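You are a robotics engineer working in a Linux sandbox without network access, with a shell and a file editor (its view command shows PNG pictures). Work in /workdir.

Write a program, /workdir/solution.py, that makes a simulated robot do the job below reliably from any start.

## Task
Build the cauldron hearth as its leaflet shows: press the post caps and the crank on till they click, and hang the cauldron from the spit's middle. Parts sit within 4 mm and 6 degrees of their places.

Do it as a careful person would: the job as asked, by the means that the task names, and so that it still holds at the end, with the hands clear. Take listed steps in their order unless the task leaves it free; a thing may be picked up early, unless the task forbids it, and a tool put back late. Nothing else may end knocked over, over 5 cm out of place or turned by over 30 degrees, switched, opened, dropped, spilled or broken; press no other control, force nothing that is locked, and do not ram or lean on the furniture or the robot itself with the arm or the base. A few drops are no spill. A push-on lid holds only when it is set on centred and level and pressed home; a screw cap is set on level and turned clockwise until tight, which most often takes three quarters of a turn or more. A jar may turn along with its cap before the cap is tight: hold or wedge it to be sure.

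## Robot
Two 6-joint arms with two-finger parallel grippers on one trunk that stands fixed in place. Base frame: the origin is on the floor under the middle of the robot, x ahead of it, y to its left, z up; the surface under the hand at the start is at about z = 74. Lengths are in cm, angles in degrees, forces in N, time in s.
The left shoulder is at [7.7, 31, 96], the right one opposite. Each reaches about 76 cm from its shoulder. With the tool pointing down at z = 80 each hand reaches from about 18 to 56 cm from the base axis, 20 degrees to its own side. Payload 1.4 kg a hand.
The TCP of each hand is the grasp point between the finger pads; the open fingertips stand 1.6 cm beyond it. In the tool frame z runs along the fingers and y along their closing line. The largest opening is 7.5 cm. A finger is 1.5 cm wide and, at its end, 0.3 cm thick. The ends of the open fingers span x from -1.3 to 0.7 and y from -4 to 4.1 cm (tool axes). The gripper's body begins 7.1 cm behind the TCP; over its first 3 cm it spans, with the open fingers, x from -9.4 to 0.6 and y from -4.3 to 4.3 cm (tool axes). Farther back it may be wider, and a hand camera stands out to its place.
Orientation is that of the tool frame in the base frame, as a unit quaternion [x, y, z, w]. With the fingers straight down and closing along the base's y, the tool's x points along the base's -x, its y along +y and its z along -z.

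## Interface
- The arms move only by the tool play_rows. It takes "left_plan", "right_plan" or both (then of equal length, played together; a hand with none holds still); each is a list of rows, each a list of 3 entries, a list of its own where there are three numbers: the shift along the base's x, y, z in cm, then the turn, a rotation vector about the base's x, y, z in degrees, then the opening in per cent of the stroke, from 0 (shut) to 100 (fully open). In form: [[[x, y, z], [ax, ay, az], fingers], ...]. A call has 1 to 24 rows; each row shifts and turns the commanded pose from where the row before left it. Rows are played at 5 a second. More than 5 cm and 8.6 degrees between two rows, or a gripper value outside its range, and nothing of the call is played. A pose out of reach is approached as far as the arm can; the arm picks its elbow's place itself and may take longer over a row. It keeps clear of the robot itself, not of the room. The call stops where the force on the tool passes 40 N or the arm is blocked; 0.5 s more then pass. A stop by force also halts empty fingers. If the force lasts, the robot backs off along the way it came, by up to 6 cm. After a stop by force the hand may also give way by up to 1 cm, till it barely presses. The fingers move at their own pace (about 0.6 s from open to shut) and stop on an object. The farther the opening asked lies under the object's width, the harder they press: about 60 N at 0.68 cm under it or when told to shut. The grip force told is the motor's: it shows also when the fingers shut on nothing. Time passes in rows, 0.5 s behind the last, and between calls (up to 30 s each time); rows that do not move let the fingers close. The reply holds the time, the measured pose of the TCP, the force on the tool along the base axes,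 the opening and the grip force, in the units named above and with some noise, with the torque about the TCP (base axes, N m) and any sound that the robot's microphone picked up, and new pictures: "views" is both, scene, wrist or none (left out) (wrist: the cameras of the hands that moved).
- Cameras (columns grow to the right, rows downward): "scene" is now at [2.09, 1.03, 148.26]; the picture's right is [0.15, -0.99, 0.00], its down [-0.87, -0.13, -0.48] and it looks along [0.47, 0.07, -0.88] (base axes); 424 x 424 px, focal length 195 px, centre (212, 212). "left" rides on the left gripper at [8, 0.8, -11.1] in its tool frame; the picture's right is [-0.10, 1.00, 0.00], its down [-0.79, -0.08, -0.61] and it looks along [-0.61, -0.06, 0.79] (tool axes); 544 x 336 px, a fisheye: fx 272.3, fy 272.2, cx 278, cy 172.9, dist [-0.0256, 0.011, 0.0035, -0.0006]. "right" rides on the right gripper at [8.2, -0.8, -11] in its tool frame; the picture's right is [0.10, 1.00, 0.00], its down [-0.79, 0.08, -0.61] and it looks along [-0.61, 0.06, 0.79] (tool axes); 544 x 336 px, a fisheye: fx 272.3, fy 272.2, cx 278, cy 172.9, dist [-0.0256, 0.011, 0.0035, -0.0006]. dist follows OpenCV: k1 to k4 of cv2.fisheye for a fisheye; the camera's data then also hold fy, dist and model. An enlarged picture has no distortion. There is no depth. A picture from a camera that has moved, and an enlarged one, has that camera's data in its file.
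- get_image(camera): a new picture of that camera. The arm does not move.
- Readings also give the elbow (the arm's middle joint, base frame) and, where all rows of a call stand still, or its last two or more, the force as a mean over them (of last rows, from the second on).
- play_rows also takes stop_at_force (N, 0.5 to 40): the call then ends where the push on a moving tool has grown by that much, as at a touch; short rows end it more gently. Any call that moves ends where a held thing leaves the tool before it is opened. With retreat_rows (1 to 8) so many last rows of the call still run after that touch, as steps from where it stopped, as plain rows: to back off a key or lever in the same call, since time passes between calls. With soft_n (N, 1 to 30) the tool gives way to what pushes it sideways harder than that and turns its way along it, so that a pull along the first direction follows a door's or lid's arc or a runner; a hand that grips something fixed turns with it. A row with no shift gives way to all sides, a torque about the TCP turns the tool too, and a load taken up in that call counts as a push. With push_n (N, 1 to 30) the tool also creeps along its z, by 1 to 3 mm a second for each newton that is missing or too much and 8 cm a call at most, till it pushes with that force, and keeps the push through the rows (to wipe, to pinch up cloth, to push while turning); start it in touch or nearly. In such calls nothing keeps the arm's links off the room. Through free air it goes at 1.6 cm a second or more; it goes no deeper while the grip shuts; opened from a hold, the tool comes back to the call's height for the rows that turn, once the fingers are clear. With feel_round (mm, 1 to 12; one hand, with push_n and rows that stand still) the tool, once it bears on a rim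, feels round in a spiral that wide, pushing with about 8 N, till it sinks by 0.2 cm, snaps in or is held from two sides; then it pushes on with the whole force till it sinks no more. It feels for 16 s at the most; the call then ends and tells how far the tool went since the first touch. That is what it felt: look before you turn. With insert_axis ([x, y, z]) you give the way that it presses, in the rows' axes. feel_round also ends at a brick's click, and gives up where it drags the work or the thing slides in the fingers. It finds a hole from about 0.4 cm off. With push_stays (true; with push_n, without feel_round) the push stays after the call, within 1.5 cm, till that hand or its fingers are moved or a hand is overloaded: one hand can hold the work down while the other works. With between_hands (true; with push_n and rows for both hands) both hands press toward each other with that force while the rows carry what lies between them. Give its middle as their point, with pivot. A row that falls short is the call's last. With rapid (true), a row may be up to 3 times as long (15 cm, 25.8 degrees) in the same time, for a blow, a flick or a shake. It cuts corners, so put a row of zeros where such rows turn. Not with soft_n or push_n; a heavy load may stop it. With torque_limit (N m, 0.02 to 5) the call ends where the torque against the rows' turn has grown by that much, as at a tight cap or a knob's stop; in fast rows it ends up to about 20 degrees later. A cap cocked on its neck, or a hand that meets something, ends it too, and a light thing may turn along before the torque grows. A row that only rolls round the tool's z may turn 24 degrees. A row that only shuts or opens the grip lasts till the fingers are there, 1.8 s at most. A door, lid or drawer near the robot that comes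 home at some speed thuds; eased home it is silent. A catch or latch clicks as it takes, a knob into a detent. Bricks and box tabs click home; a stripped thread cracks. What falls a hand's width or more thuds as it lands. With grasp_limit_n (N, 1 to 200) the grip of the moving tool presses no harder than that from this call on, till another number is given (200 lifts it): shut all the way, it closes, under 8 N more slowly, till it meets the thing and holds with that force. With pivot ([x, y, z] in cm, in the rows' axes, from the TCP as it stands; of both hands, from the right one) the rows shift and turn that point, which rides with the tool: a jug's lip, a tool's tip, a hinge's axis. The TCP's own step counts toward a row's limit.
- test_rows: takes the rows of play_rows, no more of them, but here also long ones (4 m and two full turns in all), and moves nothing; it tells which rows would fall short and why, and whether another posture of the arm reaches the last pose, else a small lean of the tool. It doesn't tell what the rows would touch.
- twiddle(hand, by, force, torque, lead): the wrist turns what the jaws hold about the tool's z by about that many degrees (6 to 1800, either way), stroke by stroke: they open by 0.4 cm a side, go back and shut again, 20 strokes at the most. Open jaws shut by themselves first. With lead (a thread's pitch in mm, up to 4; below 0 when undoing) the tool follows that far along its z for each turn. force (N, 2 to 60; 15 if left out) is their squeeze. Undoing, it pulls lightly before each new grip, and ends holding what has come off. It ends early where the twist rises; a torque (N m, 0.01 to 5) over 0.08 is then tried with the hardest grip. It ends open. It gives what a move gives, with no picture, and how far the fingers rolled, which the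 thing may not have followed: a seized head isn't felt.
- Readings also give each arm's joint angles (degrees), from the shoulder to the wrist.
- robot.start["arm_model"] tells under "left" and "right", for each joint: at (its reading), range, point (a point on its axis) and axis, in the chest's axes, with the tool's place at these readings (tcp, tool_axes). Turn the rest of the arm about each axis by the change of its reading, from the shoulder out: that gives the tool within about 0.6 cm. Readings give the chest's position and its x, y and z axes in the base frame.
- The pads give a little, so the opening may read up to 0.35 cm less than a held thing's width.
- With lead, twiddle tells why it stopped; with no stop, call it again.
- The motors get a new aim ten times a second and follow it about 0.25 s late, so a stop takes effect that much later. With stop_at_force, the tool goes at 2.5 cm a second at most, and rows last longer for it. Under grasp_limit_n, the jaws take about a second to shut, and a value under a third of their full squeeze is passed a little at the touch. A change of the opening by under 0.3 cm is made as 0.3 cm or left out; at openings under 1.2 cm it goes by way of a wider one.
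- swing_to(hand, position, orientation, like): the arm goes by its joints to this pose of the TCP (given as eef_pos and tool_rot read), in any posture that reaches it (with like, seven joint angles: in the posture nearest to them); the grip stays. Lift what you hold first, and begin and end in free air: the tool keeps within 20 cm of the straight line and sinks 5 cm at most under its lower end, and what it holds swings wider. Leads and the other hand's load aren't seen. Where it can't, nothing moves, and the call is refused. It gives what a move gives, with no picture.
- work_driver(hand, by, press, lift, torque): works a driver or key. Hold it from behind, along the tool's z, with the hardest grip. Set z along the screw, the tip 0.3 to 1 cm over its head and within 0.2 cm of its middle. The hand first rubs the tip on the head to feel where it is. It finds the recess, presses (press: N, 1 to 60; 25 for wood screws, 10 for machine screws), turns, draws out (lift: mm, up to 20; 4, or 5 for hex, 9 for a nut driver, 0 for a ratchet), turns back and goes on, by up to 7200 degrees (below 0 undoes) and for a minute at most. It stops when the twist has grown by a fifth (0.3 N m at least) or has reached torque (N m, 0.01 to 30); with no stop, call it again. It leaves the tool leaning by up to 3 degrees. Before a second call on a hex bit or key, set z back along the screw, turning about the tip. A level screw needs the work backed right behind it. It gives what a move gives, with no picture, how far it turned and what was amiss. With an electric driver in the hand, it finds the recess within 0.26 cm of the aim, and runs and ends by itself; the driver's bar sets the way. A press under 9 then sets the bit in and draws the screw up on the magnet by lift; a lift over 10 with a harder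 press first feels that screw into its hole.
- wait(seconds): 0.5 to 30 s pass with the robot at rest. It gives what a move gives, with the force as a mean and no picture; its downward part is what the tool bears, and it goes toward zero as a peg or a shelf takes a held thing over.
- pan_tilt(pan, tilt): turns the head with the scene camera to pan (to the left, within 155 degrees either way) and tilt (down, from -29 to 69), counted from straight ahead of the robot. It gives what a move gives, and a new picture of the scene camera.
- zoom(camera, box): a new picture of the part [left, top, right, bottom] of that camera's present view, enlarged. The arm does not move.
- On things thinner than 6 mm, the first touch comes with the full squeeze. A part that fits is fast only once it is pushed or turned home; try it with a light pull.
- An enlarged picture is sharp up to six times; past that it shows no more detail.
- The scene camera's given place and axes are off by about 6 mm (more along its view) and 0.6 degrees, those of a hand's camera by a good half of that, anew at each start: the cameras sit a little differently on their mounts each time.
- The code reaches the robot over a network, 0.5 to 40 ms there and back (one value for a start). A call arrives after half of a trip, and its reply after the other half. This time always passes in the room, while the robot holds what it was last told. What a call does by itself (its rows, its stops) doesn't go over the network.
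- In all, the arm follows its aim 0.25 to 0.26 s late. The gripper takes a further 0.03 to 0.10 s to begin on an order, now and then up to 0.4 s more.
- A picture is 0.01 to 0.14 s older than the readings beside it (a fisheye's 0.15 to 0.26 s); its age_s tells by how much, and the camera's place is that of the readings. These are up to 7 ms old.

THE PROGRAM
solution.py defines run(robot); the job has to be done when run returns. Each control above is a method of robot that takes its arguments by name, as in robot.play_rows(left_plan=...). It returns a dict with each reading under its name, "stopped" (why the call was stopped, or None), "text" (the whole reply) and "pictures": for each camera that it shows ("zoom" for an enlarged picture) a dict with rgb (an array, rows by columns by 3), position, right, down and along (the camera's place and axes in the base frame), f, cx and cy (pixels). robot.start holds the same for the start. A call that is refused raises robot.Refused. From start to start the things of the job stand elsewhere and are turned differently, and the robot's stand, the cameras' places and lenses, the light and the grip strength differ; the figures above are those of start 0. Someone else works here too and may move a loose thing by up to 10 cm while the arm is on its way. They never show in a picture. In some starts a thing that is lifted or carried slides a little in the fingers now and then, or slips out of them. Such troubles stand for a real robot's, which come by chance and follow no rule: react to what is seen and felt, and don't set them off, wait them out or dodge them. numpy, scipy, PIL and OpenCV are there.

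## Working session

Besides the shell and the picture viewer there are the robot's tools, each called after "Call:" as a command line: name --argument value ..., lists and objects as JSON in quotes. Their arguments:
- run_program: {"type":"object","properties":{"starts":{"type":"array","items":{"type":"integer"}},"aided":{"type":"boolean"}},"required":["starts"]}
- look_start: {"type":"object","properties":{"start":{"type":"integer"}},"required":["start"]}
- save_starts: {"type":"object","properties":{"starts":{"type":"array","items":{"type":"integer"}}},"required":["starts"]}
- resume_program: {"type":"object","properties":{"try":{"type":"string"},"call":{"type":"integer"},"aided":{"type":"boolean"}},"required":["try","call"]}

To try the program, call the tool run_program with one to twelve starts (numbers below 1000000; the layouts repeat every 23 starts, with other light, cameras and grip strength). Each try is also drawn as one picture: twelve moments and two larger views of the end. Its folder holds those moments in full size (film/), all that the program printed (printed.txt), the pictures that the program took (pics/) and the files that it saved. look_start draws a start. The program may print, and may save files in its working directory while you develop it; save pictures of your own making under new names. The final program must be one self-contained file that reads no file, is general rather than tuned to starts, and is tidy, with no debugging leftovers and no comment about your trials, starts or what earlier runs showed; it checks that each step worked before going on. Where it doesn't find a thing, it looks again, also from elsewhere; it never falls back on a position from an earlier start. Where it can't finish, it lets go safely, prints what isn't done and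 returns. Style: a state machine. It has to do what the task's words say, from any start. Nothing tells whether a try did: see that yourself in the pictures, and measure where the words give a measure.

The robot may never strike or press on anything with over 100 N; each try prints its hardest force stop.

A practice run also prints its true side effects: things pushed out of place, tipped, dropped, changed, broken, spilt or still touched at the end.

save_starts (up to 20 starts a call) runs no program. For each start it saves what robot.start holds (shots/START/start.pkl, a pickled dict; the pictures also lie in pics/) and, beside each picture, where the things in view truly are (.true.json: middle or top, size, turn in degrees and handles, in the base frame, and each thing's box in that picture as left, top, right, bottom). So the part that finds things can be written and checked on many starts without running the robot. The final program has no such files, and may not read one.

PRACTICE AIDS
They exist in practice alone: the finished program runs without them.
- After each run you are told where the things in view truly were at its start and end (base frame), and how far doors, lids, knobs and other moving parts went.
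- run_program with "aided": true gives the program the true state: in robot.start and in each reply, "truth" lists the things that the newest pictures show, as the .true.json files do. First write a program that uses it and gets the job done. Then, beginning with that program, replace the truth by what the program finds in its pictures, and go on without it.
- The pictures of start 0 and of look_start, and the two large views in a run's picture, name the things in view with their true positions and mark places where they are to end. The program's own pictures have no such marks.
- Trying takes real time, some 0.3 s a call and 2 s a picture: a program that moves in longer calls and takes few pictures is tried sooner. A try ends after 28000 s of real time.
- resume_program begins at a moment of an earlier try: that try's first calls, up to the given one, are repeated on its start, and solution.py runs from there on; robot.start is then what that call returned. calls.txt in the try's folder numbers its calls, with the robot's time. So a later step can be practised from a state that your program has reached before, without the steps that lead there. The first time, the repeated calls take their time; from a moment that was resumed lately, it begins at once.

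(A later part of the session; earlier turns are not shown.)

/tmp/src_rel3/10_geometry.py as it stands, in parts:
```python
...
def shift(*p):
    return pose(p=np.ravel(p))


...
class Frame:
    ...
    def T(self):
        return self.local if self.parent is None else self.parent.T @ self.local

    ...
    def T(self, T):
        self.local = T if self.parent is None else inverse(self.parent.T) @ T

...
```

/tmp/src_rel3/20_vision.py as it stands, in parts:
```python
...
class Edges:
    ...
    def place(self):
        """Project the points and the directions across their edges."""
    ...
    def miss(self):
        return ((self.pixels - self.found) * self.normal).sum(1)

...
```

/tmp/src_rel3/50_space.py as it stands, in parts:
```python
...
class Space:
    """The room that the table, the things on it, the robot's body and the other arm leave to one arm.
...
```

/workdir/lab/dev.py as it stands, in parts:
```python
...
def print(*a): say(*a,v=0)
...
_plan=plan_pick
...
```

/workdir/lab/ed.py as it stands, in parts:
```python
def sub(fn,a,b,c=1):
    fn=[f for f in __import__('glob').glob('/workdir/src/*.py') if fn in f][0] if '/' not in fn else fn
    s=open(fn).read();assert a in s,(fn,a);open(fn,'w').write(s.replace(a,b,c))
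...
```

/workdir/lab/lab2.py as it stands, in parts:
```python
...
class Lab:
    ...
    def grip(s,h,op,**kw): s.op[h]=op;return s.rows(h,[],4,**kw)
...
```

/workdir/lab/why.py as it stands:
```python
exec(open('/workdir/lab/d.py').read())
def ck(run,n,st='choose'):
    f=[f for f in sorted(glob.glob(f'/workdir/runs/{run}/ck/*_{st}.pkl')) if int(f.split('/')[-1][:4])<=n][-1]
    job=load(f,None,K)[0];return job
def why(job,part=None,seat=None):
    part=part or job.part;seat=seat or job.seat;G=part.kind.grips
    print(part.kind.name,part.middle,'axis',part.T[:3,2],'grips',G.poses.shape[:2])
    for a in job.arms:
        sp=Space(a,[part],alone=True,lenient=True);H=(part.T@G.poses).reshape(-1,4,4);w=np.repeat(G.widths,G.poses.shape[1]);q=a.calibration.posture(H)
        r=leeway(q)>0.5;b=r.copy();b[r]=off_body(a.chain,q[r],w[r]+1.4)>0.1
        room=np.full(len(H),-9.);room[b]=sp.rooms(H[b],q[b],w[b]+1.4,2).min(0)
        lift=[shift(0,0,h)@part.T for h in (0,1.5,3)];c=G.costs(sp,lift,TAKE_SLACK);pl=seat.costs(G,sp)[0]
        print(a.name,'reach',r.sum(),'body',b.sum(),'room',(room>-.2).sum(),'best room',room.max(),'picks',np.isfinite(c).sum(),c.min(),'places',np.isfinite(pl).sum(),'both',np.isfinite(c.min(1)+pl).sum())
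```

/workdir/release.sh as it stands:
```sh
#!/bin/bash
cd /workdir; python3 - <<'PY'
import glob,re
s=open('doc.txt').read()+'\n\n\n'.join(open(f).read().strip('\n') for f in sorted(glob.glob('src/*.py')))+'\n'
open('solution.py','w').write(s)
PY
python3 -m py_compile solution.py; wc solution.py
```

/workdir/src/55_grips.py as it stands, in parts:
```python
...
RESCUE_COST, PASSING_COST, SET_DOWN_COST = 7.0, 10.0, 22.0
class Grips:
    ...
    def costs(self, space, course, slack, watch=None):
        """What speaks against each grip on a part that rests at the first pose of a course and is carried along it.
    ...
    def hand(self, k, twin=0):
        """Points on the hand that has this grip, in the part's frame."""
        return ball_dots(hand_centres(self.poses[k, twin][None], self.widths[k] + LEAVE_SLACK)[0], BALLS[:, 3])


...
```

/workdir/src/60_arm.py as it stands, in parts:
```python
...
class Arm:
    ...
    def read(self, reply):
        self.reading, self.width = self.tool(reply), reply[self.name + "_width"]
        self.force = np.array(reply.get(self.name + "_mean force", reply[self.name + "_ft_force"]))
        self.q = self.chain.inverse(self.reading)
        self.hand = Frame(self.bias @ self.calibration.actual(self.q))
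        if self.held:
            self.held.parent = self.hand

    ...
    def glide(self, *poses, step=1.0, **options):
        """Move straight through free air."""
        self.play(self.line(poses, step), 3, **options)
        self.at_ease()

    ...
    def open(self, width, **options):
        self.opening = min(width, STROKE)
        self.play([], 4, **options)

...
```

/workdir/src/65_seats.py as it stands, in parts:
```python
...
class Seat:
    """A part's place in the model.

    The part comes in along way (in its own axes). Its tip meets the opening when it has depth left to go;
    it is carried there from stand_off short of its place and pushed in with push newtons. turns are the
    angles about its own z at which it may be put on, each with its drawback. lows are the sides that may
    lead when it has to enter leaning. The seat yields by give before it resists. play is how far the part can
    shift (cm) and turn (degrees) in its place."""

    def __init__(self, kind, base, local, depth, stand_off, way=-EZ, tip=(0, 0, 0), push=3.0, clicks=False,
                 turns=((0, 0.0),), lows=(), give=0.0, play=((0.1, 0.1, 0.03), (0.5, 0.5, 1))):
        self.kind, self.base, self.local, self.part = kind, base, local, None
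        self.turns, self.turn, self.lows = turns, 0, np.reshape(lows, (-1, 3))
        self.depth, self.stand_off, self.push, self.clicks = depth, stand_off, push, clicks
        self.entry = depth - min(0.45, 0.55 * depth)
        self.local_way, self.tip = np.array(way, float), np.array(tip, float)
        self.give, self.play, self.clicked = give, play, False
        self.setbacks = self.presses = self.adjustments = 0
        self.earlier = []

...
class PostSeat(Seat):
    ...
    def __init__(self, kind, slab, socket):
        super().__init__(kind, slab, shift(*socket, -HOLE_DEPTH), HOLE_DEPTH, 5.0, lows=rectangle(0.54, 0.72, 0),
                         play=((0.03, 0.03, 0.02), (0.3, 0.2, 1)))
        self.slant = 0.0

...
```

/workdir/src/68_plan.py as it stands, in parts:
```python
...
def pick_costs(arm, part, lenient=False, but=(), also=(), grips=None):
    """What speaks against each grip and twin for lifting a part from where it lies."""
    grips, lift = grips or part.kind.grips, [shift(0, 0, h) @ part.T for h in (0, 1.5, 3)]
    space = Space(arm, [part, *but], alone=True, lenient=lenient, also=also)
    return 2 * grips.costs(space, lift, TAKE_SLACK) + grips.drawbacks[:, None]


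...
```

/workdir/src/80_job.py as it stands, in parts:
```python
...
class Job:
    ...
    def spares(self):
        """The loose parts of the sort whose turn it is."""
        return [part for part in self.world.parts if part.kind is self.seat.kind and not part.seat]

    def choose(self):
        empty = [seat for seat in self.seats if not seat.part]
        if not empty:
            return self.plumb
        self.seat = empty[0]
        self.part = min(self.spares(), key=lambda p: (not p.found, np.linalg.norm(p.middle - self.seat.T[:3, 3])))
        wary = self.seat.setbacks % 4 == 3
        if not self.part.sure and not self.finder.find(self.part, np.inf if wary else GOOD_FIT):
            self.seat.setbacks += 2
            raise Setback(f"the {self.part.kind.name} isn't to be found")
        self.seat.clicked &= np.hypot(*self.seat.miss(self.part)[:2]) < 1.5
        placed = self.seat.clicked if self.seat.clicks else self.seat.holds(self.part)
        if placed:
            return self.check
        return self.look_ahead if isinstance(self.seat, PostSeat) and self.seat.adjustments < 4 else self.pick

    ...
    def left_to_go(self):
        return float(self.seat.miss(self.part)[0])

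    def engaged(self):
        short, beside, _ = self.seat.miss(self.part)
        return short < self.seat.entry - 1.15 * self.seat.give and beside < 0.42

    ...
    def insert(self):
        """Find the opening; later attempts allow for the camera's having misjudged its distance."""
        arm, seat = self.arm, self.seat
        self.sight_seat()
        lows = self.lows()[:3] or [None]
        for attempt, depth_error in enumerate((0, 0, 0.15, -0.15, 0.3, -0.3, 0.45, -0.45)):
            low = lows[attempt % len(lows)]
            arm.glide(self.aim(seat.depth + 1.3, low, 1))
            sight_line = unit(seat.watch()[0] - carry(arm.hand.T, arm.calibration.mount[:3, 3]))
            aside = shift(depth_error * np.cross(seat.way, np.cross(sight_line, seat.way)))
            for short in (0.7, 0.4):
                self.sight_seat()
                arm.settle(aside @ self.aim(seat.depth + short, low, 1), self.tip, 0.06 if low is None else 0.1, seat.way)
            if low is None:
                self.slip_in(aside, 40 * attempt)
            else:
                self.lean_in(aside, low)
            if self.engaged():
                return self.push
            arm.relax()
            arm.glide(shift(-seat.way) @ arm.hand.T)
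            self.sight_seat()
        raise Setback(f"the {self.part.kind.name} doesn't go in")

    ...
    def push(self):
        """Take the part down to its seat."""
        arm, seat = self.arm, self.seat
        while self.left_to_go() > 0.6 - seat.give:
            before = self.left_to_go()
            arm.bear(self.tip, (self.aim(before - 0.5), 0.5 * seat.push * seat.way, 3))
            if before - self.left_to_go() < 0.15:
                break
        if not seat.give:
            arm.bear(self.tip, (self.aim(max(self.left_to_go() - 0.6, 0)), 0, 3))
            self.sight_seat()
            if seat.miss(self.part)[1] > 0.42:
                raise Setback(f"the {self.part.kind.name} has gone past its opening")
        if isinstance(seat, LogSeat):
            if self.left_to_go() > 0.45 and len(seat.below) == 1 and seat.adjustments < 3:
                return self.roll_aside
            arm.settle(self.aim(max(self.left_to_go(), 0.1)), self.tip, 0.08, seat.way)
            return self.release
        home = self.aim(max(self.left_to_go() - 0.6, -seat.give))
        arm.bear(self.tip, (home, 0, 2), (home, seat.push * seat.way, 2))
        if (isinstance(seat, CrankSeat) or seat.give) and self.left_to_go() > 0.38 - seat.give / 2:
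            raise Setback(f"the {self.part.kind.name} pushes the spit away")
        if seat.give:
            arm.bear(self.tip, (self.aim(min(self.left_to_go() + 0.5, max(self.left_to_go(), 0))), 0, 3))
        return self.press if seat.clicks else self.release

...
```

```bash
cd /workdir && cat lab/dev.py; cat src/70_search*; cat lab/ed.py
```

```text
# ================= development wrapper (not part of the final program)
import pickle,time,os,traceback,sys
from PIL import Image
np.set_printoptions(precision=2,suppress=True,linewidth=190)
NAME={'flame':'flame light','ring':'fire ring','toadstool':'little toadstool','pumpkin':'little pumpkin','cap':'post cap','cauldron':'hook cauldron','log':'fire log','post':'forked post','spit':'spit bar','big gear':'big spit gear','little gear':'little spit gear','crank':'spit crank'}
class D: n=0;arm=None;truth={};log=[];job=None;pics=0;verbose=1;t0=time.time();state='';ctx='';maps=0
def say(*a,v=1):
    line=' '.join(' '.join(('%.2f'%x if isinstance(x,float) else str(x)) for x in a).replace('[ ','[').replace(' ]',']').split())
    open('full.txt','a').write('%d %s\n'%(D.n,line))
    if v<=D.verbose: __import__('builtins').print(D.n,line)
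def print(*a): say(*a,v=0)
class Proxy:
    def __init__(s,r): s._r=r;s.start=r.start;s.Refused=r.Refused
    def __getattr__(s,name):
        def f(**kw):
            r=getattr(s._r,name)(**kw);D.n+=1
            if 'truth' in r: D.truth=r['truth']
            if name=='play_rows':
                extra=[l for l in r['text'].split('\n') if not l.startswith(('left_','right_','chest','head','time','truth','stops so far')) and 'joints allow' not in l]
                if extra: say('  >',' | '.join(extra)[:260],v=2)
            return r
        return f
def true_of(part):
    t=[t for t in D.truth if t['name']==NAME[part.kind.name]]
    return min(t,key=lambda t:np.linalg.norm(t['centre']-part.middle)) if t else None
def vs_truth(part):
    t=true_of(part)
    if not t: return ''
    w=D.job.world;tilt=angle(part.T[:3,2],EZ)
    e=part.middle+D.off-t['centre'];a=D.job.arm if part.parent is not w.slab else D.arm;r=part.middle-(a.hand.T@a.calibration.mount)[:3,3] if a else EZ
    return 'e %s tilt %.1f/%s ray %.1f%%'%(e,tilt,t['tilt'],100*(e@r)/(r@r))
D.off=np.zeros(3)
def draw(view,edges,size=400):
    k=size/max(view.rgb.shape[:2]);im=cv2.resize((255*(view.rgb/255.)**.8).astype(np.uint8),None,fx=k,fy=k,interpolation=cv2.INTER_AREA)
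    for e in edges:
        if e.view is view and len(e):
            good=np.abs(e.miss())<1.5 if hasattr(e,'found') else np.ones(len(e),bool)
            for p,g in zip(e.pixels[::2],good[::2]): cv2.circle(im,tuple(np.round(((p+.5)*k-.5)*16).astype(int)),12,(0,255,255) if g else (255,0,255),-1,cv2.LINE_AA,4)
    cv2.putText(im,'%d %s'%(D.n,D.state),(4,14),0,.45,(255,255,0));return im
def snap(views,bodies):
    os.makedirs('dbg',exist_ok=True)
    for i,v in enumerate(views):
        E=[Edges(v,b,D.job.world.things()) for b in bodies]
        for e in E:
            if len(e): e.measure(3)
        Image.fromarray(draw(v,E)).save('dbg/%04d_%d.jpg'%(D.n,i),quality=88)
def wrap(cls,name):
    def deco(f):
        old=getattr(cls,name);setattr(cls,name,lambda s,*a,**k:f(old,s,*a,**k))
    return deco
@wrap(Arm,'refine')
def _(old,s,views,parts,*a,**k):
    os.makedirs('see',exist_ok=True);V=[]
    for m in views: v=View.__new__(View);v.__dict__=dict(m.__dict__,tone=None);v.__dict__.pop('light',0);V.append(v)
    if D.truth: dump('see/%04d.pkl'%D.n,(s,V,parts,true_of(parts[0]),D.off,D.state))
    D.arm=s;h,l=s.hand.T.copy(),[p.local.copy() for p in parts];r=old(s,views,parts,*a,**k);snap(views,[s.world.slab]+parts)
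    x=twist(parts[0].local,l[0]);j=D.job
    say('  see',parts[0].kind.name,np.array(r),'h %.2f'%gap(s.hand.T,h)[0],'p %.2f %.1f'%gap(parts[0].local,l[0]),vs_truth(parts[0]),v=2);return r
@wrap(Arm,'read')
def _(old,s,r):
    old(s,r);j=D.job
    D.log.append((D.n,s.name,D.state,s.q,s.command,s.force,np.array(r[s.name+'_torque']),s.width))
    if j and D.state=='press' and s is not j.arm: say('   other',twist(s.hand.T,j.anchor)[:3],'F',s.force.round(1),v=3)
    if j and j.part is not None and s.held is j.part and D.state in('insert','push','press','swing','release','hang','roll_aside'):
        T=j.part.kind.nearest(j.seat.T,j.part.T);x=twist(j.part.T@shift(j.seat.tip),T@shift(j.seat.tip))
        say('   at',x[:3],np.degrees(x[3:]).round(1),'F',s.force.round(1),'w',s.width,v=3)
@wrap(Calibration,'learn')
def _(old,s,q,c,cov):
    x=twist(c,s.actual(q)@s.mount);old(s,q,c,cov);say('  cal',q.round(),x[:3],np.degrees(x[3:]),v=3)
def dump(name,obj):
    class P(pickle.Pickler):
        def persistent_id(s,o):
            if isinstance(o,Proxy) or getattr(o,'__name__','')=='f': return ('robot',)
            if isinstance(o,Kind): return ('kind',o.name)
            for k in D.job.world.kinds.values():
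                if o is k.shape: return ('shape',k.name)
            if isinstance(o,type) and o.__name__ in globals() and globals()[o.__name__] is o and o.__module__==Frame.__module__: return ('class',o.__name__)
    with open(name,'wb') as f: P(f).dump(obj)
def load(name,robot,K):
    class U(pickle.Unpickler):
        def persistent_load(s,i): return robot if i[0]=='robot' else K[i[1]] if i[0]=='kind' else K[i[1]].shape if i[0]=='shape' else globals()[i[1]]
    return U(open(name,'rb')).load()
@wrap(Finder,'inspect')
def _(old,s,part):
    D.keep=[];r=old(s,part);say('inspect',part.kind.name,r,np.array(D.last),part.middle.round(1),vs_truth(part),v=2);return r
@wrap(World,'locate')
def _(old,s,part,maps,spot,*a,**k):
    r=D.last=old(s,part,maps,spot,*a,**k)
    if len(maps)>1:
        snap([m.view for m in maps],[part]);os.makedirs('loc',exist_ok=True);V=[]
        for m in maps: v=View.__new__(View);v.__dict__=dict(m.view.__dict__,tone=None);v.__dict__.pop('light',0);V.append(v)
        dump('loc/%04d.pkl'%D.n,(s,part,V,spot,true_of(part),D.off))
    else: say('  guess',part.kind.name,np.array(r),part.middle.round(1),v=3)
    return r
@wrap(Seat,'miss')
def _(old,s,part):
    D.miss=old(s,part)
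    if D.state=='check': say('  miss',np.array(D.miss),v=2)
    return D.miss
D.dropped=set()
@wrap(Job,'lift')
def _(old,s,arm):
    old(s,arm);i=s.seats.index(s.seat)
    if i in CFG.get('drop',()) and i not in D.dropped and s.part.kind is s.seat.kind:
        D.dropped.add(i);g=np.random.default_rng(int(arm.q[0]*1000)%9999+i)
        to=unit((s.seat.T[:3,3]-s.part.middle)*(1,1,0))
        try:
            T=shift(to*g.uniform(0,4)+EZ*g.uniform(0.5,3))@arm.hand.T@pose(turn(unit(g.normal(size=3)),g.uniform(0,12)))
            if np.isfinite(Space(arm,alone=True,lenient=True).cost(T[None],arm.width,.3,arm.load())[0]): arm.glide(T)
        except Setback: pass
        arm.held.attach(s.world.slab);arm.held=None;s.part.found=s.part.sure=False
        arm.open(min(STROKE,arm.width+1.5))
        raise Setback('TEST DROP '+s.part.kind.name)
_plan=plan_pick
def plan_pick(arms,part,seat,*more):
    r=_plan(arms,part,seat,*more)
    if r: a,k,t=r;G=part.kind.grips;say('plan',part.kind.name,a.name,'w',G.widths[k],'pad',carry(G.poses[k,0],(0,0,.9)).round(1),'z',(part.T@G.poses[k,t])[:3,2].round(1),'off',G.stand_offs[k],v=2)
    return r
def run(robot):
    px=Proxy(robot);D.verbose=CFG.get('v',1)
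    if CFG.get('resume'):
        job,name,D.n,D.off=load(CFG['resume'],px,make_kinds());job.__dict__.pop('recover',0);job.__dict__.pop('report',0);job.__dict__.pop('give_up',0);state=getattr(job,CFG.get('state',name))
        fresh=make_seats(job.world)
        for a,b in zip(job.seats,fresh):
            b.part,b.turn,b.clicked=a.part,a.turn,a.clicked
            if a.part: a.part.seat=b
            if job.seat is a: job.seat=b
        job.seats=fresh
        for b in fresh:
            if b.part: b.rest(b.part)
        for k,v in dict(anchor=None,tries=0).items(): job.__dict__.setdefault(k,v)
        job.robot=px;job.finder.surveyed=True;job.finder.__dict__.setdefault('in_vain',[])
        for p in job.world.parts: p.__dict__.setdefault('origin',p.local);p.__dict__.setdefault('backing',1.0)
        for a in job.arms: a.__dict__.setdefault('grip',None);a.__dict__.setdefault('contact',np.zeros(3))
        job.world.__dict__.setdefault('clicked',False)
    else: job=Job(px);state=job.survey
    D.job=job;os.makedirs('ck',exist_ok=True)
    if 'only' in CFG: job.seats=[s for i,s in enumerate(job.seats) if i in CFG['only']]
    if 'prep' in CFG: state=CFG['prep'](job,state) or state
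    def traced(state):
        def f():
            D.state=state.__name__;t=time.time()
            if D.state in CFG.get('stop',()): return None
            if D.state in('choose','inspect','carry','insert','hang','push','recover'): dump('ck/%04d_%s.pkl'%(D.n,D.state),(job,D.state,D.n,D.off))
            nxt=state()
            if D.state=='survey' and D.truth:
                t0=[t for t in D.truth if t['name']=='spit crank']
                if t0: D.off=np.r_[np.array(t0[0]['centre'][:2])+(1.1,21)-job.world.slab.T[:2,3],0]
            if D.state=='check' and job.part.seat:
                t=true_of(job.part);say('placed',job.part.kind.name,'miss',np.array(D.miss),'true off',(np.array(t['centre'])-D.off-carry(job.seat.T,job.part.shape.centre)).round(1) if t else '','%ds'%(time.time()-D.t0),v=2)
            else: say('-',D.state,'%.0fs'%(time.time()-t),v=2)
            return traced(nxt) if nxt else None
        return f
    job.recover=traced(job.recover)
    job.give_up=traced(job.give_up)
    try: job.run(traced(state))
    except Exception: print(traceback.format_exc()[-1200:])
    pickle.dump(D.log,open('log.pkl','wb'));say('end','%ds'%(time.time()-D.t0))
D.shifted=set()
@wrap(Job,'pick')
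def pick(old,s):
    i=s.seats.index(s.seat)
    if i in CFG.get('shift',()) and i not in D.shifted:
        D.shifted.add(i);print('TEST SHIFT',s.part.kind.name);return s.make_shift
    return old(s)
Job.pick.__name__='pick'
# ---------------------------------------------------------------- finding the parts

GOOD_FIT = 0.75


class Finder:
    """Finds the slab and the parts with the head's camera, and makes sure of each with a hand's."""

    def __init__(self, robot, world, arms):
        self.robot, self.world, self.arms = robot, world, arms
        self.head = self.camera = None
        self.surveyed, self.in_vain = False, []

    def overview(self):
        """The table as the head sees it, put together from six enlarged pictures."""
        for arm in self.arms:
            arm.park()
        if self.head is None:
            self.head = self.robot.pan_tilt(pan=0, tilt=58)["pictures"]["scene"]
            self.camera = Frame(camera_pose(self.head))
        x, y, z = carry(inverse(camera_pose(self.head)), (46, 6, SLAB_TOP))
        side = np.shape(self.head["rgb"])[0] // 4
        middle = np.array([self.head["cx"], self.head["cy"]]) + self.head["f"] * np.array([x, y]) / z
        left, top = (int(v) for v in np.clip(middle - (1.5 * side, side), 0, (side, 2 * side)))
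        tiles = [[self.robot.zoom(camera="scene", box=[u, v, u + side, v + side])["pictures"]["zoom"]
                  for u in range(left, left + 3 * side, side)] for v in (top, top + side)]
        picture = dict(tiles[0][0], rgb=np.vstack([np.hstack([tile["rgb"] for tile in row]) for row in tiles]))
        return View("scene", picture, self.camera, [s for arm in self.arms for s in arm.screens(1.0)])

    def survey(self):
        """Find the slab and the leaflet, and have a first guess at each loose part."""
        view = self.overview()
        if not self.world.find_slab(view):
            return False
        self.world.colours(view)
        self.world.find_leaflet(view)
        for part in self.world.parts:
            if not part.found:
                guesses = self.guesses(part, view)
                if guesses and guesses[0][0] > 1.2:
                    part.T, part.found = guesses[0][1], True
        return True

    def guesses(self, part, view):
        """Poses at which one view may show a part, with their worth; the best first."""
        colours, guesses = self.world.colours(view, part), []
        for spot in self.world.spots(part, colours)[:5]:
            agreement, edge_support = self.world.locate(part, [colours], spot)
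            if agreement > 0.1 and edge_support > 0.3:
                guesses.append((agreement + 2 * edge_support, part.T))
                if agreement > 0.5 and edge_support > 0.7:
                    break
        return sorted(guesses, key=lambda g: -g[0])

    def peer(self, point, radius, distance, part, before=()):
        """A view of a point from a free hand, from another side than the views before it and those taken in vain."""
        best = (np.inf, None, None)
        for arm in self.arms:
            if not arm.held:
                T, eyes, cost = arm.viewpoints(point, distance + np.array([0, 4, 9, 15]), 2.0, [part])
                rays = unit(eyes - point)
                cost += ((np.degrees(np.arcsin(rays[:, 2])) - 52) / 20) ** 2 + 4 * (rays[:, 2] < 0.45)
                for view in before:
                    alike = rays @ unit(view.camera.T[:3, 3] - point)
                    cost += 8 * np.maximum(alike - 0.5, 0) + 10 * (alike > 0.95) + 5 * (view.source != arm.name)
                cost += sum(2 * (np.linalg.norm(eyes - eye, axis=1) < 7) for eye in self.in_vain)
                cost += np.linalg.norm(point[:2] - arm.chain.foot[:2]) / 15
                best = min(best, (cost.min(), arm, T[cost.argmin()]), key=lambda b: b[0])
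        _, arm, T = best
        if arm is None:
            raise Setback("no hand can look there")
        if not arm.other.held:
            arm.other.park()
        arm.travel(T)
        return arm.look(point, radius)

    def seer(self, view):
        return next(arm for arm in self.arms if arm.name == view.source)

    def inspect(self, part):
        """Look at the place of a part from two or three sides and settle how it lies; tells how well it fits, if at all."""
        spot, radius = part.middle, part.shape.radius
        views = [self.peer(spot, radius + 2.5, 17 + radius, part)]
        for _ in range(2):
            views.append(self.peer(spot, radius + 2.5, 17 + radius, part, views))
            agreement, edge_support = self.world.locate(part, [self.world.colours(v, part) for v in views], spot, [part.T])
            if agreement < 0.1 or edge_support > 0.68:
                break
        least = 1.15 if "steel" in part.kind.keys else 1.42
        part.found = part.sure = edge_support > 0.35 and agreement + 2 * edge_support > least
        self.in_vain = [] if part.found else self.in_vain[-6:] + [view.camera.T[:3, 3] for view in views]
        return part.found * (0.25 * agreement + edge_support)

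    def confirm(self, seat, part, slack, arm=None):
        """Whether a part is seen to sit in its seat: by a hand that is there already, or from one side or another."""
        views, radius = [], part.shape.radius + 1.5
        for _ in range(3):
            if arm and not views:
                views.append(arm.look(part.middle, radius))
            else:
                views.append(self.peer(part.middle, radius, 13.5 + radius, part, views))
                part.doubt = part.doubt + spread(0.1, 1.5)
            seen = self.seer(views[-1]).measure(views[-1:], [part] + seat.bases, seat.guesses(part))
            seen &= part.backing + 2 * self.world.agreement(part, views[-1]) > 0.75
            if seen and seat.holds(part, slack):
                return True
        part.sure = seen and part.backing > 0.65
        return False

    def gauge(self, seat):
        """Measure the slant of a post in its socket."""
        post = seat.part
        view = self.peer(post.middle, 9, 22, post)
        post.doubt = spread(0.03, (0.5, 2, 1))
        if self.seer(view).refine([view], [post])[1] > 0.6:
            slant = np.degrees(post.local[0, 2])
            seat.slant = np.clip(slant, -2.2, 2.2) * (abs(slant) > 1)

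    def sweep(self):
        """Views of the whole table from the hands, beginning with what the head can't see."""
        points = carry(self.world.slab.T, [(x, y, BOARD_Z) for x in (12, -1, -14) for y in range(-40, 41, 16)])
        around = points[:, None] + circle(4, 1.0, 8)
        unseen = self.overview().hidden(around.reshape(-1, 3), self.world.things()).reshape(len(points), -1).sum(1)
        for point in points[np.argsort(-unseen, kind="stable")]:
            views = []
            for _ in range(2):
                views.append(self.peer(point, 12, 27, None, views))
                yield views[-1]

    def find(self, part, enough=GOOD_FIT):
        """Make sure of a part's pose, wherever it has got to; tells whether that worked.

        A fit that isn't good enough counts only if the next view leads to no better one."""
        fits, tried = [], []

        def is_here():
            fits.append((self.inspect(part), part.T, part.doubt))
            return fits[-1][0] > enough

        if part.found and is_here():
            return True
        for view in chain([self.overview()], self.sweep()):
            for worth, part.T in self.guesses(part, view)[:3]:
                if worth > 1.1 and all(np.linalg.norm(part.middle - p) > 1.5 for p in tried):
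                    tried.append(part.middle)
                    part.found = True
                    if is_here():
                        return True
            if any(f[0] for f in fits):
                _, part.T, part.doubt = max(fits, key=lambda f: f[0])
                part.found = part.sure = True
                return True
        return False


def sub(fn,a,b,c=1):
    fn=[f for f in __import__('glob').glob('/workdir/src/*.py') if fn in f][0] if '/' not in fn else fn
    s=open(fn).read();assert a in s,(fn,a);open(fn,'w').write(s.replace(a,b,c))
def cut(fn,a,b,new):
    fn=[f for f in __import__('glob').glob('/workdir/src/*.py') if fn in f][0] if '/' not in fn else fn
    s=open(fn).read();i=s.index(a);j=s.index(b,i) if b else len(s);open(fn,'w').write(s[:i]+new+s[j:])
```

```bash
cd /workdir && rm -rf old/src_release_6 && cp -r src old/src_release_6 && python3 - <<'E'
exec(open('lab/ed.py').read())
sub('80_','''    def choose(self):
        empty''','''    def next_part(self):
        """The nearest of the spares; if that one lies well apart from the seat, rather one that goes there in one grip."""
        seat = self.seat
        parts = sorted(self.spares(), key=lambda p: (not p.found, np.linalg.norm(p.middle - seat.T[:3, 3])))
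        if len(parts) == 1 or not parts[0].sure or np.linalg.norm((parts[0].middle - seat.T[:3, 3])[:2]) < 10:
            return parts[0]
        return next((part for part in parts if part.sure and is_handy(self.arms, part, seat)), parts[0])

    def choose(self):
        empty''')
sub('80_','''        self.part = min(self.spares(), key=lambda p: (not p.found, np.linalg.norm(p.middle - self.seat.T[:3, 3])))
''','''        self.part = self.next_part()
''')
sub('68_','''def plan_pick(arms''','''def is_handy(arms, part, seat):
    """Whether one hand can take a part to a seat with less trouble than passing it to the other would be."""
    for arm in arms:
        places = seat.costs(part.kind.grips, Space(arm, [part], alone=True))[0]
        if (pick_costs(arm, part).min(1) + places).min() < places.min() + PASSING_COST < np.inf:
            return True
    return False


def plan_pick(arms''')
sub('80_','''self.seat.give and beside < 0.42''','''self.seat.give and beside < self.seat.stray''')
sub('80_','''if seat.miss(self.part)[1] > 0.42:''','''if seat.miss(self.part)[1] > seat.stray:''')
sub('80_','''            arm.glide(shift(-seat.way) @ arm.hand.T)
''','''            arm.glide(shift(-max(seat.depth + 1 - self.left_to_go(), 1) * seat.way) @ arm.hand.T)
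''')
sub('65_','''    shift (cm) and turn (degrees) in its place."""''','''    shift (cm) and turn (degrees) in its place. A part that seems farther beside it than stray has missed it."""''')
sub('65_','''lows=(), give=0.0, play=''','''lows=(), give=0.0, stray=0.42, play=''')
sub('65_','''self.give, self.play, self.clicked = give, play, False''','''self.give, self.stray, self.play, self.clicked = give, stray, play, False''')
sub('65_','''                         play=((0.03, 0.03, 0.02), (0.3, 0.2, 1)))''','''                         stray=1.0, play=((0.03, 0.03, 0.02), (0.3, 0.2, 1)))''')
E
grep -n "HOLE_DEPTH\|SOCKETS\|SLAB_\|_HOLE" src/30_kit.py | head -20
cat > /tmp/a.py <<'E'
exec(open('/workdir/lab/why.py').read())
import time
np.set_printoptions(precision=2,suppress=True,linewidth=160)
job=ck('064_start243',370)
empty=[s for s in job.seats if not s.part]
seat=job.seat=empty[0]
p=job.next_part();print(p.middle)
p.T=seat.T;p.seat=seat;seat.part=p
seat=job.seat=empty[1]
p=job.next_part();print(p.middle,is_handy(job.arms,p,seat))
E
python3 /tmp/a.py
```

```text
4:BOARD_Z, TABLE_Z, HOLE_DEPTH, RECESS_DEPTH = -2.2, -3.1, 1.6, 0.6
7:RECESS, TOADSTOOL_HOLE, PUMPKIN_HOLE = (2.8, 0.0), (-4.8, -3.0), (-4.4, -9.0)
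8:SOCKETS, WOODPILE = ((2.8, 7.5), (2.8, -7.5)), (-4.4, 6.55)
17:    for hole in (TOADSTOOL_HOLE, PUMPKIN_HOLE):
19:    for socket in SOCKETS:
21:    holes = [(RECESS, 2.1), (TOADSTOOL_HOLE, 0.8), (PUMPKIN_HOLE, 0.8)] + [(s, 1.4) for s in SOCKETS]
0 [61.33 41.55 83. ]
0 [61.37 35.75 83. ] False
```

```bash
cd /workdir && cat >> /tmp/a.py <<'E'
G=p.kind.grips
for a in job.arms:
    pk=pick_costs(a,p); pl=seat.costs(G,Space(a,[p],alone=True))[0]
    print(a.name,pk.min(),pl.min(),(pk.min(1)+pl).min(), G.poses[pl.argmin(),0][:3,3],G.poses[pl.argmin(),0][:3,2])
a,k,t=_plan(job.arms,p,seat,[],False);print(a.name,G.poses[k,t])
E
python3 /tmp/a.py; sed -n 1,30p src/30_kit.py
./dev.sh "v=0,resume='/workdir/runs/064_start243/ck/0406_insert.pkl',stop=('look_ahead',)"
```

```text
0 [61.33 41.55 83. ]
0 [61.37 35.75 83. ] False
0 left 2.13 2.65 inf [-0.96 0. 6.8] [0.77 0. -0.64]
0 right inf 2.97 inf [-0.96 0. 6.8] [0.77 0. -0.64]
# ---------------------------------------------------------------- the kit

# Heights below the slab's top, and the lower edge of the forks above it.
BOARD_Z, TABLE_Z, HOLE_DEPTH, RECESS_DEPTH = -2.2, -3.1, 1.6, 0.6
POST_LENGTH, FORK_DEPTH, CAP_DEPTH = 16.2, 2.0, 0.92
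SPIT_HEIGHT, HOOK_HEIGHT = 13.0, 9.2
RECESS, TOADSTOOL_HOLE, PUMPKIN_HOLE = (2.8, 0.0), (-4.8, -3.0), (-4.4, -9.0)
SOCKETS, WOODPILE = ((2.8, 7.5), (2.8, -7.5)), (-4.4, 6.55)
BOARD_EDGES, TABLE_FRONT = ((-18, 12), (-33, 33)), -23.3
ALONG_Y = turn(EX, -90)
# How far along the pads a part may be held, and the drawback of each.
PADS = ((0.4, 0.0), (0.9, 0.4), (1.25, 2.0))


def slab_shape():
    marks = mark(circle(1.88, 0, 12, RECESS))
    for hole in (TOADSTOOL_HOLE, PUMPKIN_HOLE):
        marks += mark(circle(0.54, 0, 12, hole))
    for socket in SOCKETS:
        marks += mark(rectangle(2.06, 1.26, 0, socket))
    holes = [(RECESS, 2.1), (TOADSTOOL_HOLE, 0.8), (PUMPKIN_HOLE, 0.8)] + [(s, 1.4) for s in SOCKETS]
    joints = [((x, y, 0), (x, y + 1, 0)) for x in (4.44, 2.22, 0, -2.22, -6.58) for y in np.arange(-11.5, 11)]
    rows = (7.5, 6.6, 4.4, 2.2, 0, -2.2, -4.4, -6.6, -7.5)
    for i, (far, near) in enumerate(zip(rows, rows[1:])):
        joints += [((far - 0.2, y, 0), (near + 0.2, y, 0)) for y in np.arange(-9 - 1.5 * (i % 2), 11, 3)]
    for joint in joints:
        if all(np.hypot(p[0] - x, p[1] - y) > r for p in joint for (x, y), r in holes):
            marks += mark(joint, kind=JOINT, closed=False)
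    pins = [rod((x, y, 0), (x, y, 2.4), 0.2, "black", 8) for x in (-2.78, -6.02) for y in (8.25, 4.85)]
    return Shape([box((-7.5, 7.5), (-12, 12), (BOARD_Z, 0), "slab")] + pins, marks)
Traceback (most recent call last):
  File "/tmp/a.py", line 15, in <module>
    a,k,t=_plan(job.arms,p,seat,[],False);print(a.name,G.poses[k,t])
          ^^^^^
NameError: name '_plan' is not defined
```

Call:
resume_program --try "064_start243" --call 406

```text
start 243: the program ran to its end; ended at 697 s after 23 calls; force stops 0; side effects: none; picture: runs/065_start243/film.png
truly, at the start (base frame, cm): flame light middle [41.6, 29.0, 76.8], turned 129.0 degrees; fire ring middle [49.3, 54.2, 74.7], turned -13.0 degrees; forked post middle [61.1, 42.0, 83.0], turned -90.0 degrees; forked post middle [61.1, 36.2, 83.0], turned 0.0 degrees; spit bar middle [49.8, -18.0, 76.5], turned -90.0 degrees; big spit gear middle [60.3, -11.9, 77.4], turned 180.0 degrees; little spit gear middle [60.3, -6.4, 76.6], turned 180.0 degrees; hook cauldron middle [55.4, 31.3, 79.9], turned -13.0 degrees; fire log middle [39.5, 21.5, 75.6], turned 177.0 degrees; fire log middle [39.5, 12.0, 75.6], turned 177.0 degrees; fire log middle [39.5, 2.5, 75.6], turned 177.0 degrees; little pumpkin middle [42.9, -13.7, 77.2], turned -171.0 degrees; little toadstool middle [34.6, 8.7, 76.5], turned 151.0 degrees; post cap middle [34.1, 42.4, 75.6], turned 89.0 degrees; post cap middle [64.8, 38.6, 76.0], turned -178.0 degrees; spit crank middle [52.2, -9.0, 75.7], turned 0.0 degrees
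truly, at the end (base frame, cm): flame light middle [56.1, 12.0, 78.4], turned 125.0 degrees; fire ring middle [56.1, 11.9, 77.8], turned -90.0 degrees; forked post middle [61.1, 42.0, 83.0], turned -90.0 degrees; forked post middle [56.1, 19.5, 83.6], turned -91.0 degrees; spit bar middle [49.8, -18.0, 76.5], turned -90.0 degrees; big spit gear middle [60.3, -11.9, 77.4], turned 180.0 degrees; little spit gear middle [60.3, -6.4, 76.6], turned 180.0 degrees; hook cauldron middle [55.4, 31.3, 79.9], turned -13.0 degrees; fire log middle [49.6, 18.4, 77.8], turned 170.0 degrees; fire log middle [48.2, 18.6, 77.8], turned 119.0 degrees; fire log middle [48.9, 18.5, 78.9], turned 0.0 degrees; little pumpkin middle [48.9, 3.0, 77.8], turned -143.0 degrees; little toadstool middle [48.5, 9.0, 78.0], turned 165.0 degrees; post cap middle [34.0, 42.4, 75.6], turned 90.0 degrees; post cap middle [64.8, 38.6, 76.0], turned -178.0 degrees; spit crank middle [52.2, -9.0, 75.7], turned 0.0 degrees
```

```bash
cd /workdir; cut -c1-200 runs/065_start243/full.txt; diff -r old/src_release_6 src
```

```text
408 see post [0. 0.96] h 0.00 p 0.04 0.7
409 at [0.4 0.44 2.97] [11.2 -8.3 -0.1] F [0.8 0.3 -0.3] w 1.91
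411 see post [0. 0.96] h 0.00 p 0.02 0.4
412 at [0.49 0.55 3.01] [11.5 -8.9 0.3] F [-0.5 -0.1 0.6] w 1.91
413 at [0.35 0.33 2.44] [11.3 -8.3 -0.2] F [-0.2 0.2 0.2] w 1.91
415 see post [0. 0.96] h 0.00 p 0.01 0.3
416 at [0.21 0.39 1.95] [11.2 -8.2 0.1] F [-1.1 -0.5 0.5] w 1.91
417 at [0.16 0.44 1.67] [11.6 -8. -0.] F [0.2 -0.3 2.7] w 1.91
418 at [-0.29 -0.33 1.15] [11.2 -7.4 -0.3] F [3.6 2.1 1.7] w 1.92
419 at [-0.2 -0.15 0.18] [0. 0.8 -0.1] F [1. -0.1 1.2] w 1.91
419 - insert 15s
420 at [-0.03 0.11 0.21] [0.6 0.3 -0.1] F [1. -0.6 0.6] w 1.91
422 see post [0.59 0.96] h 0.09 p 0.28 1.1
423 at [0.09 0.16 0. ] [0.3 -0.5 0.2] F [-0.3 -0.4 2.4] w 1.91
423 - push 5s
424 at [0.14 0.33 0.18] [0.7 -0.6 0.1] F [3. 1. 0.2] w 1.91
426 - release 3s
427 see post [0.43 0.95] h 0.07 p 0.06 0.4
427 miss [0.13 0.38 0.62]
429 see post [0.95 0.94] h 0.12 p 0.07 0.4
429 miss [-0.1 0.04 0.58]
429 placed post miss [-0.1 0.04 0.58] true off 247s
429 - choose 0s
429 end 247s
diff -r old/src_release_6/65_seats.py src/65_seats.py
13c13
<     shift (cm) and turn (degrees) in its place."""
---
>     shift (cm) and turn (degrees) in its place. A part that seems farther beside it than stray has missed it."""
16c16
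<                  turns=((0, 0.0),), lows=(), give=0.0, play=((0.1, 0.1, 0.03), (0.5, 0.5, 1))):
---
>                  turns=((0, 0.0),), lows=(), give=0.0, stray=0.42, play=((0.1, 0.1, 0.03), (0.5, 0.5, 1))):
22c22
<         self.give, self.play, self.clicked = give, play, False
---
>         self.give, self.stray, self.play, self.clicked = give, stray, play, False
153c153
<                          play=((0.03, 0.03, 0.02), (0.3, 0.2, 1)))
---
>                          stray=1.0, play=((0.03, 0.03, 0.02), (0.3, 0.2, 1)))
diff -r old/src_release_6/68_plan.py src/68_plan.py
9a10,18
> def is_handy(arms, part, seat):
>     """Whether one hand can take a part to a seat with less trouble than passing it to the other would be."""
>     for arm in arms:
>         places = seat.costs(part.kind.grips, Space(arm, [part], alone=True))[0]
>         if (pick_costs(arm, part).min(1) + places).min() < places.min() + PASSING_COST < np.inf:
>             return True
>     return False
> 
> 
diff -r old/src_release_6/80_job.py src/80_job.py
52a53,60
>     def next_part(self):
>         """The nearest of the spares; if that one lies well apart from the seat, rather one that goes there in one grip."""
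>         seat = self.seat
>         parts = sorted(self.spares(), key=lambda p: (not p.found, np.linalg.norm(p.middle - seat.T[:3, 3])))
>         if len(parts) == 1 or not parts[0].sure or np.linalg.norm((parts[0].middle - seat.T[:3, 3])[:2]) < 10:
>             return parts[0]
>         return next((part for part in parts if part.sure and is_handy(self.arms, part, seat)), parts[0])
> 
58c66
<         self.part = min(self.spares(), key=lambda p: (not p.found, np.linalg.norm(p.middle - self.seat.T[:3, 3])))
---
>         self.part = self.next_part()
254c262
<         return short < self.seat.entry - 1.15 * self.seat.give and beside < 0.42
---
>         return short < self.seat.entry - 1.15 * self.seat.give and beside < self.seat.stray
294c302
<             arm.glide(shift(-seat.way) @ arm.hand.T)
---
>             arm.glide(shift(-max(seat.depth + 1 - self.left_to_go(), 1) * seat.way) @ arm.hand.T)
330c338
<             if seat.miss(self.part)[1] > 0.42:
---
>             if seat.miss(self.part)[1] > seat.stray:
```

```bash
cd /workdir && ./release.sh && python3 lab/unused.py && cp solution.py old/release_7.py
```

```text
  3198  19634 158920 solution.py
local awry {'part'}
long lines []
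```

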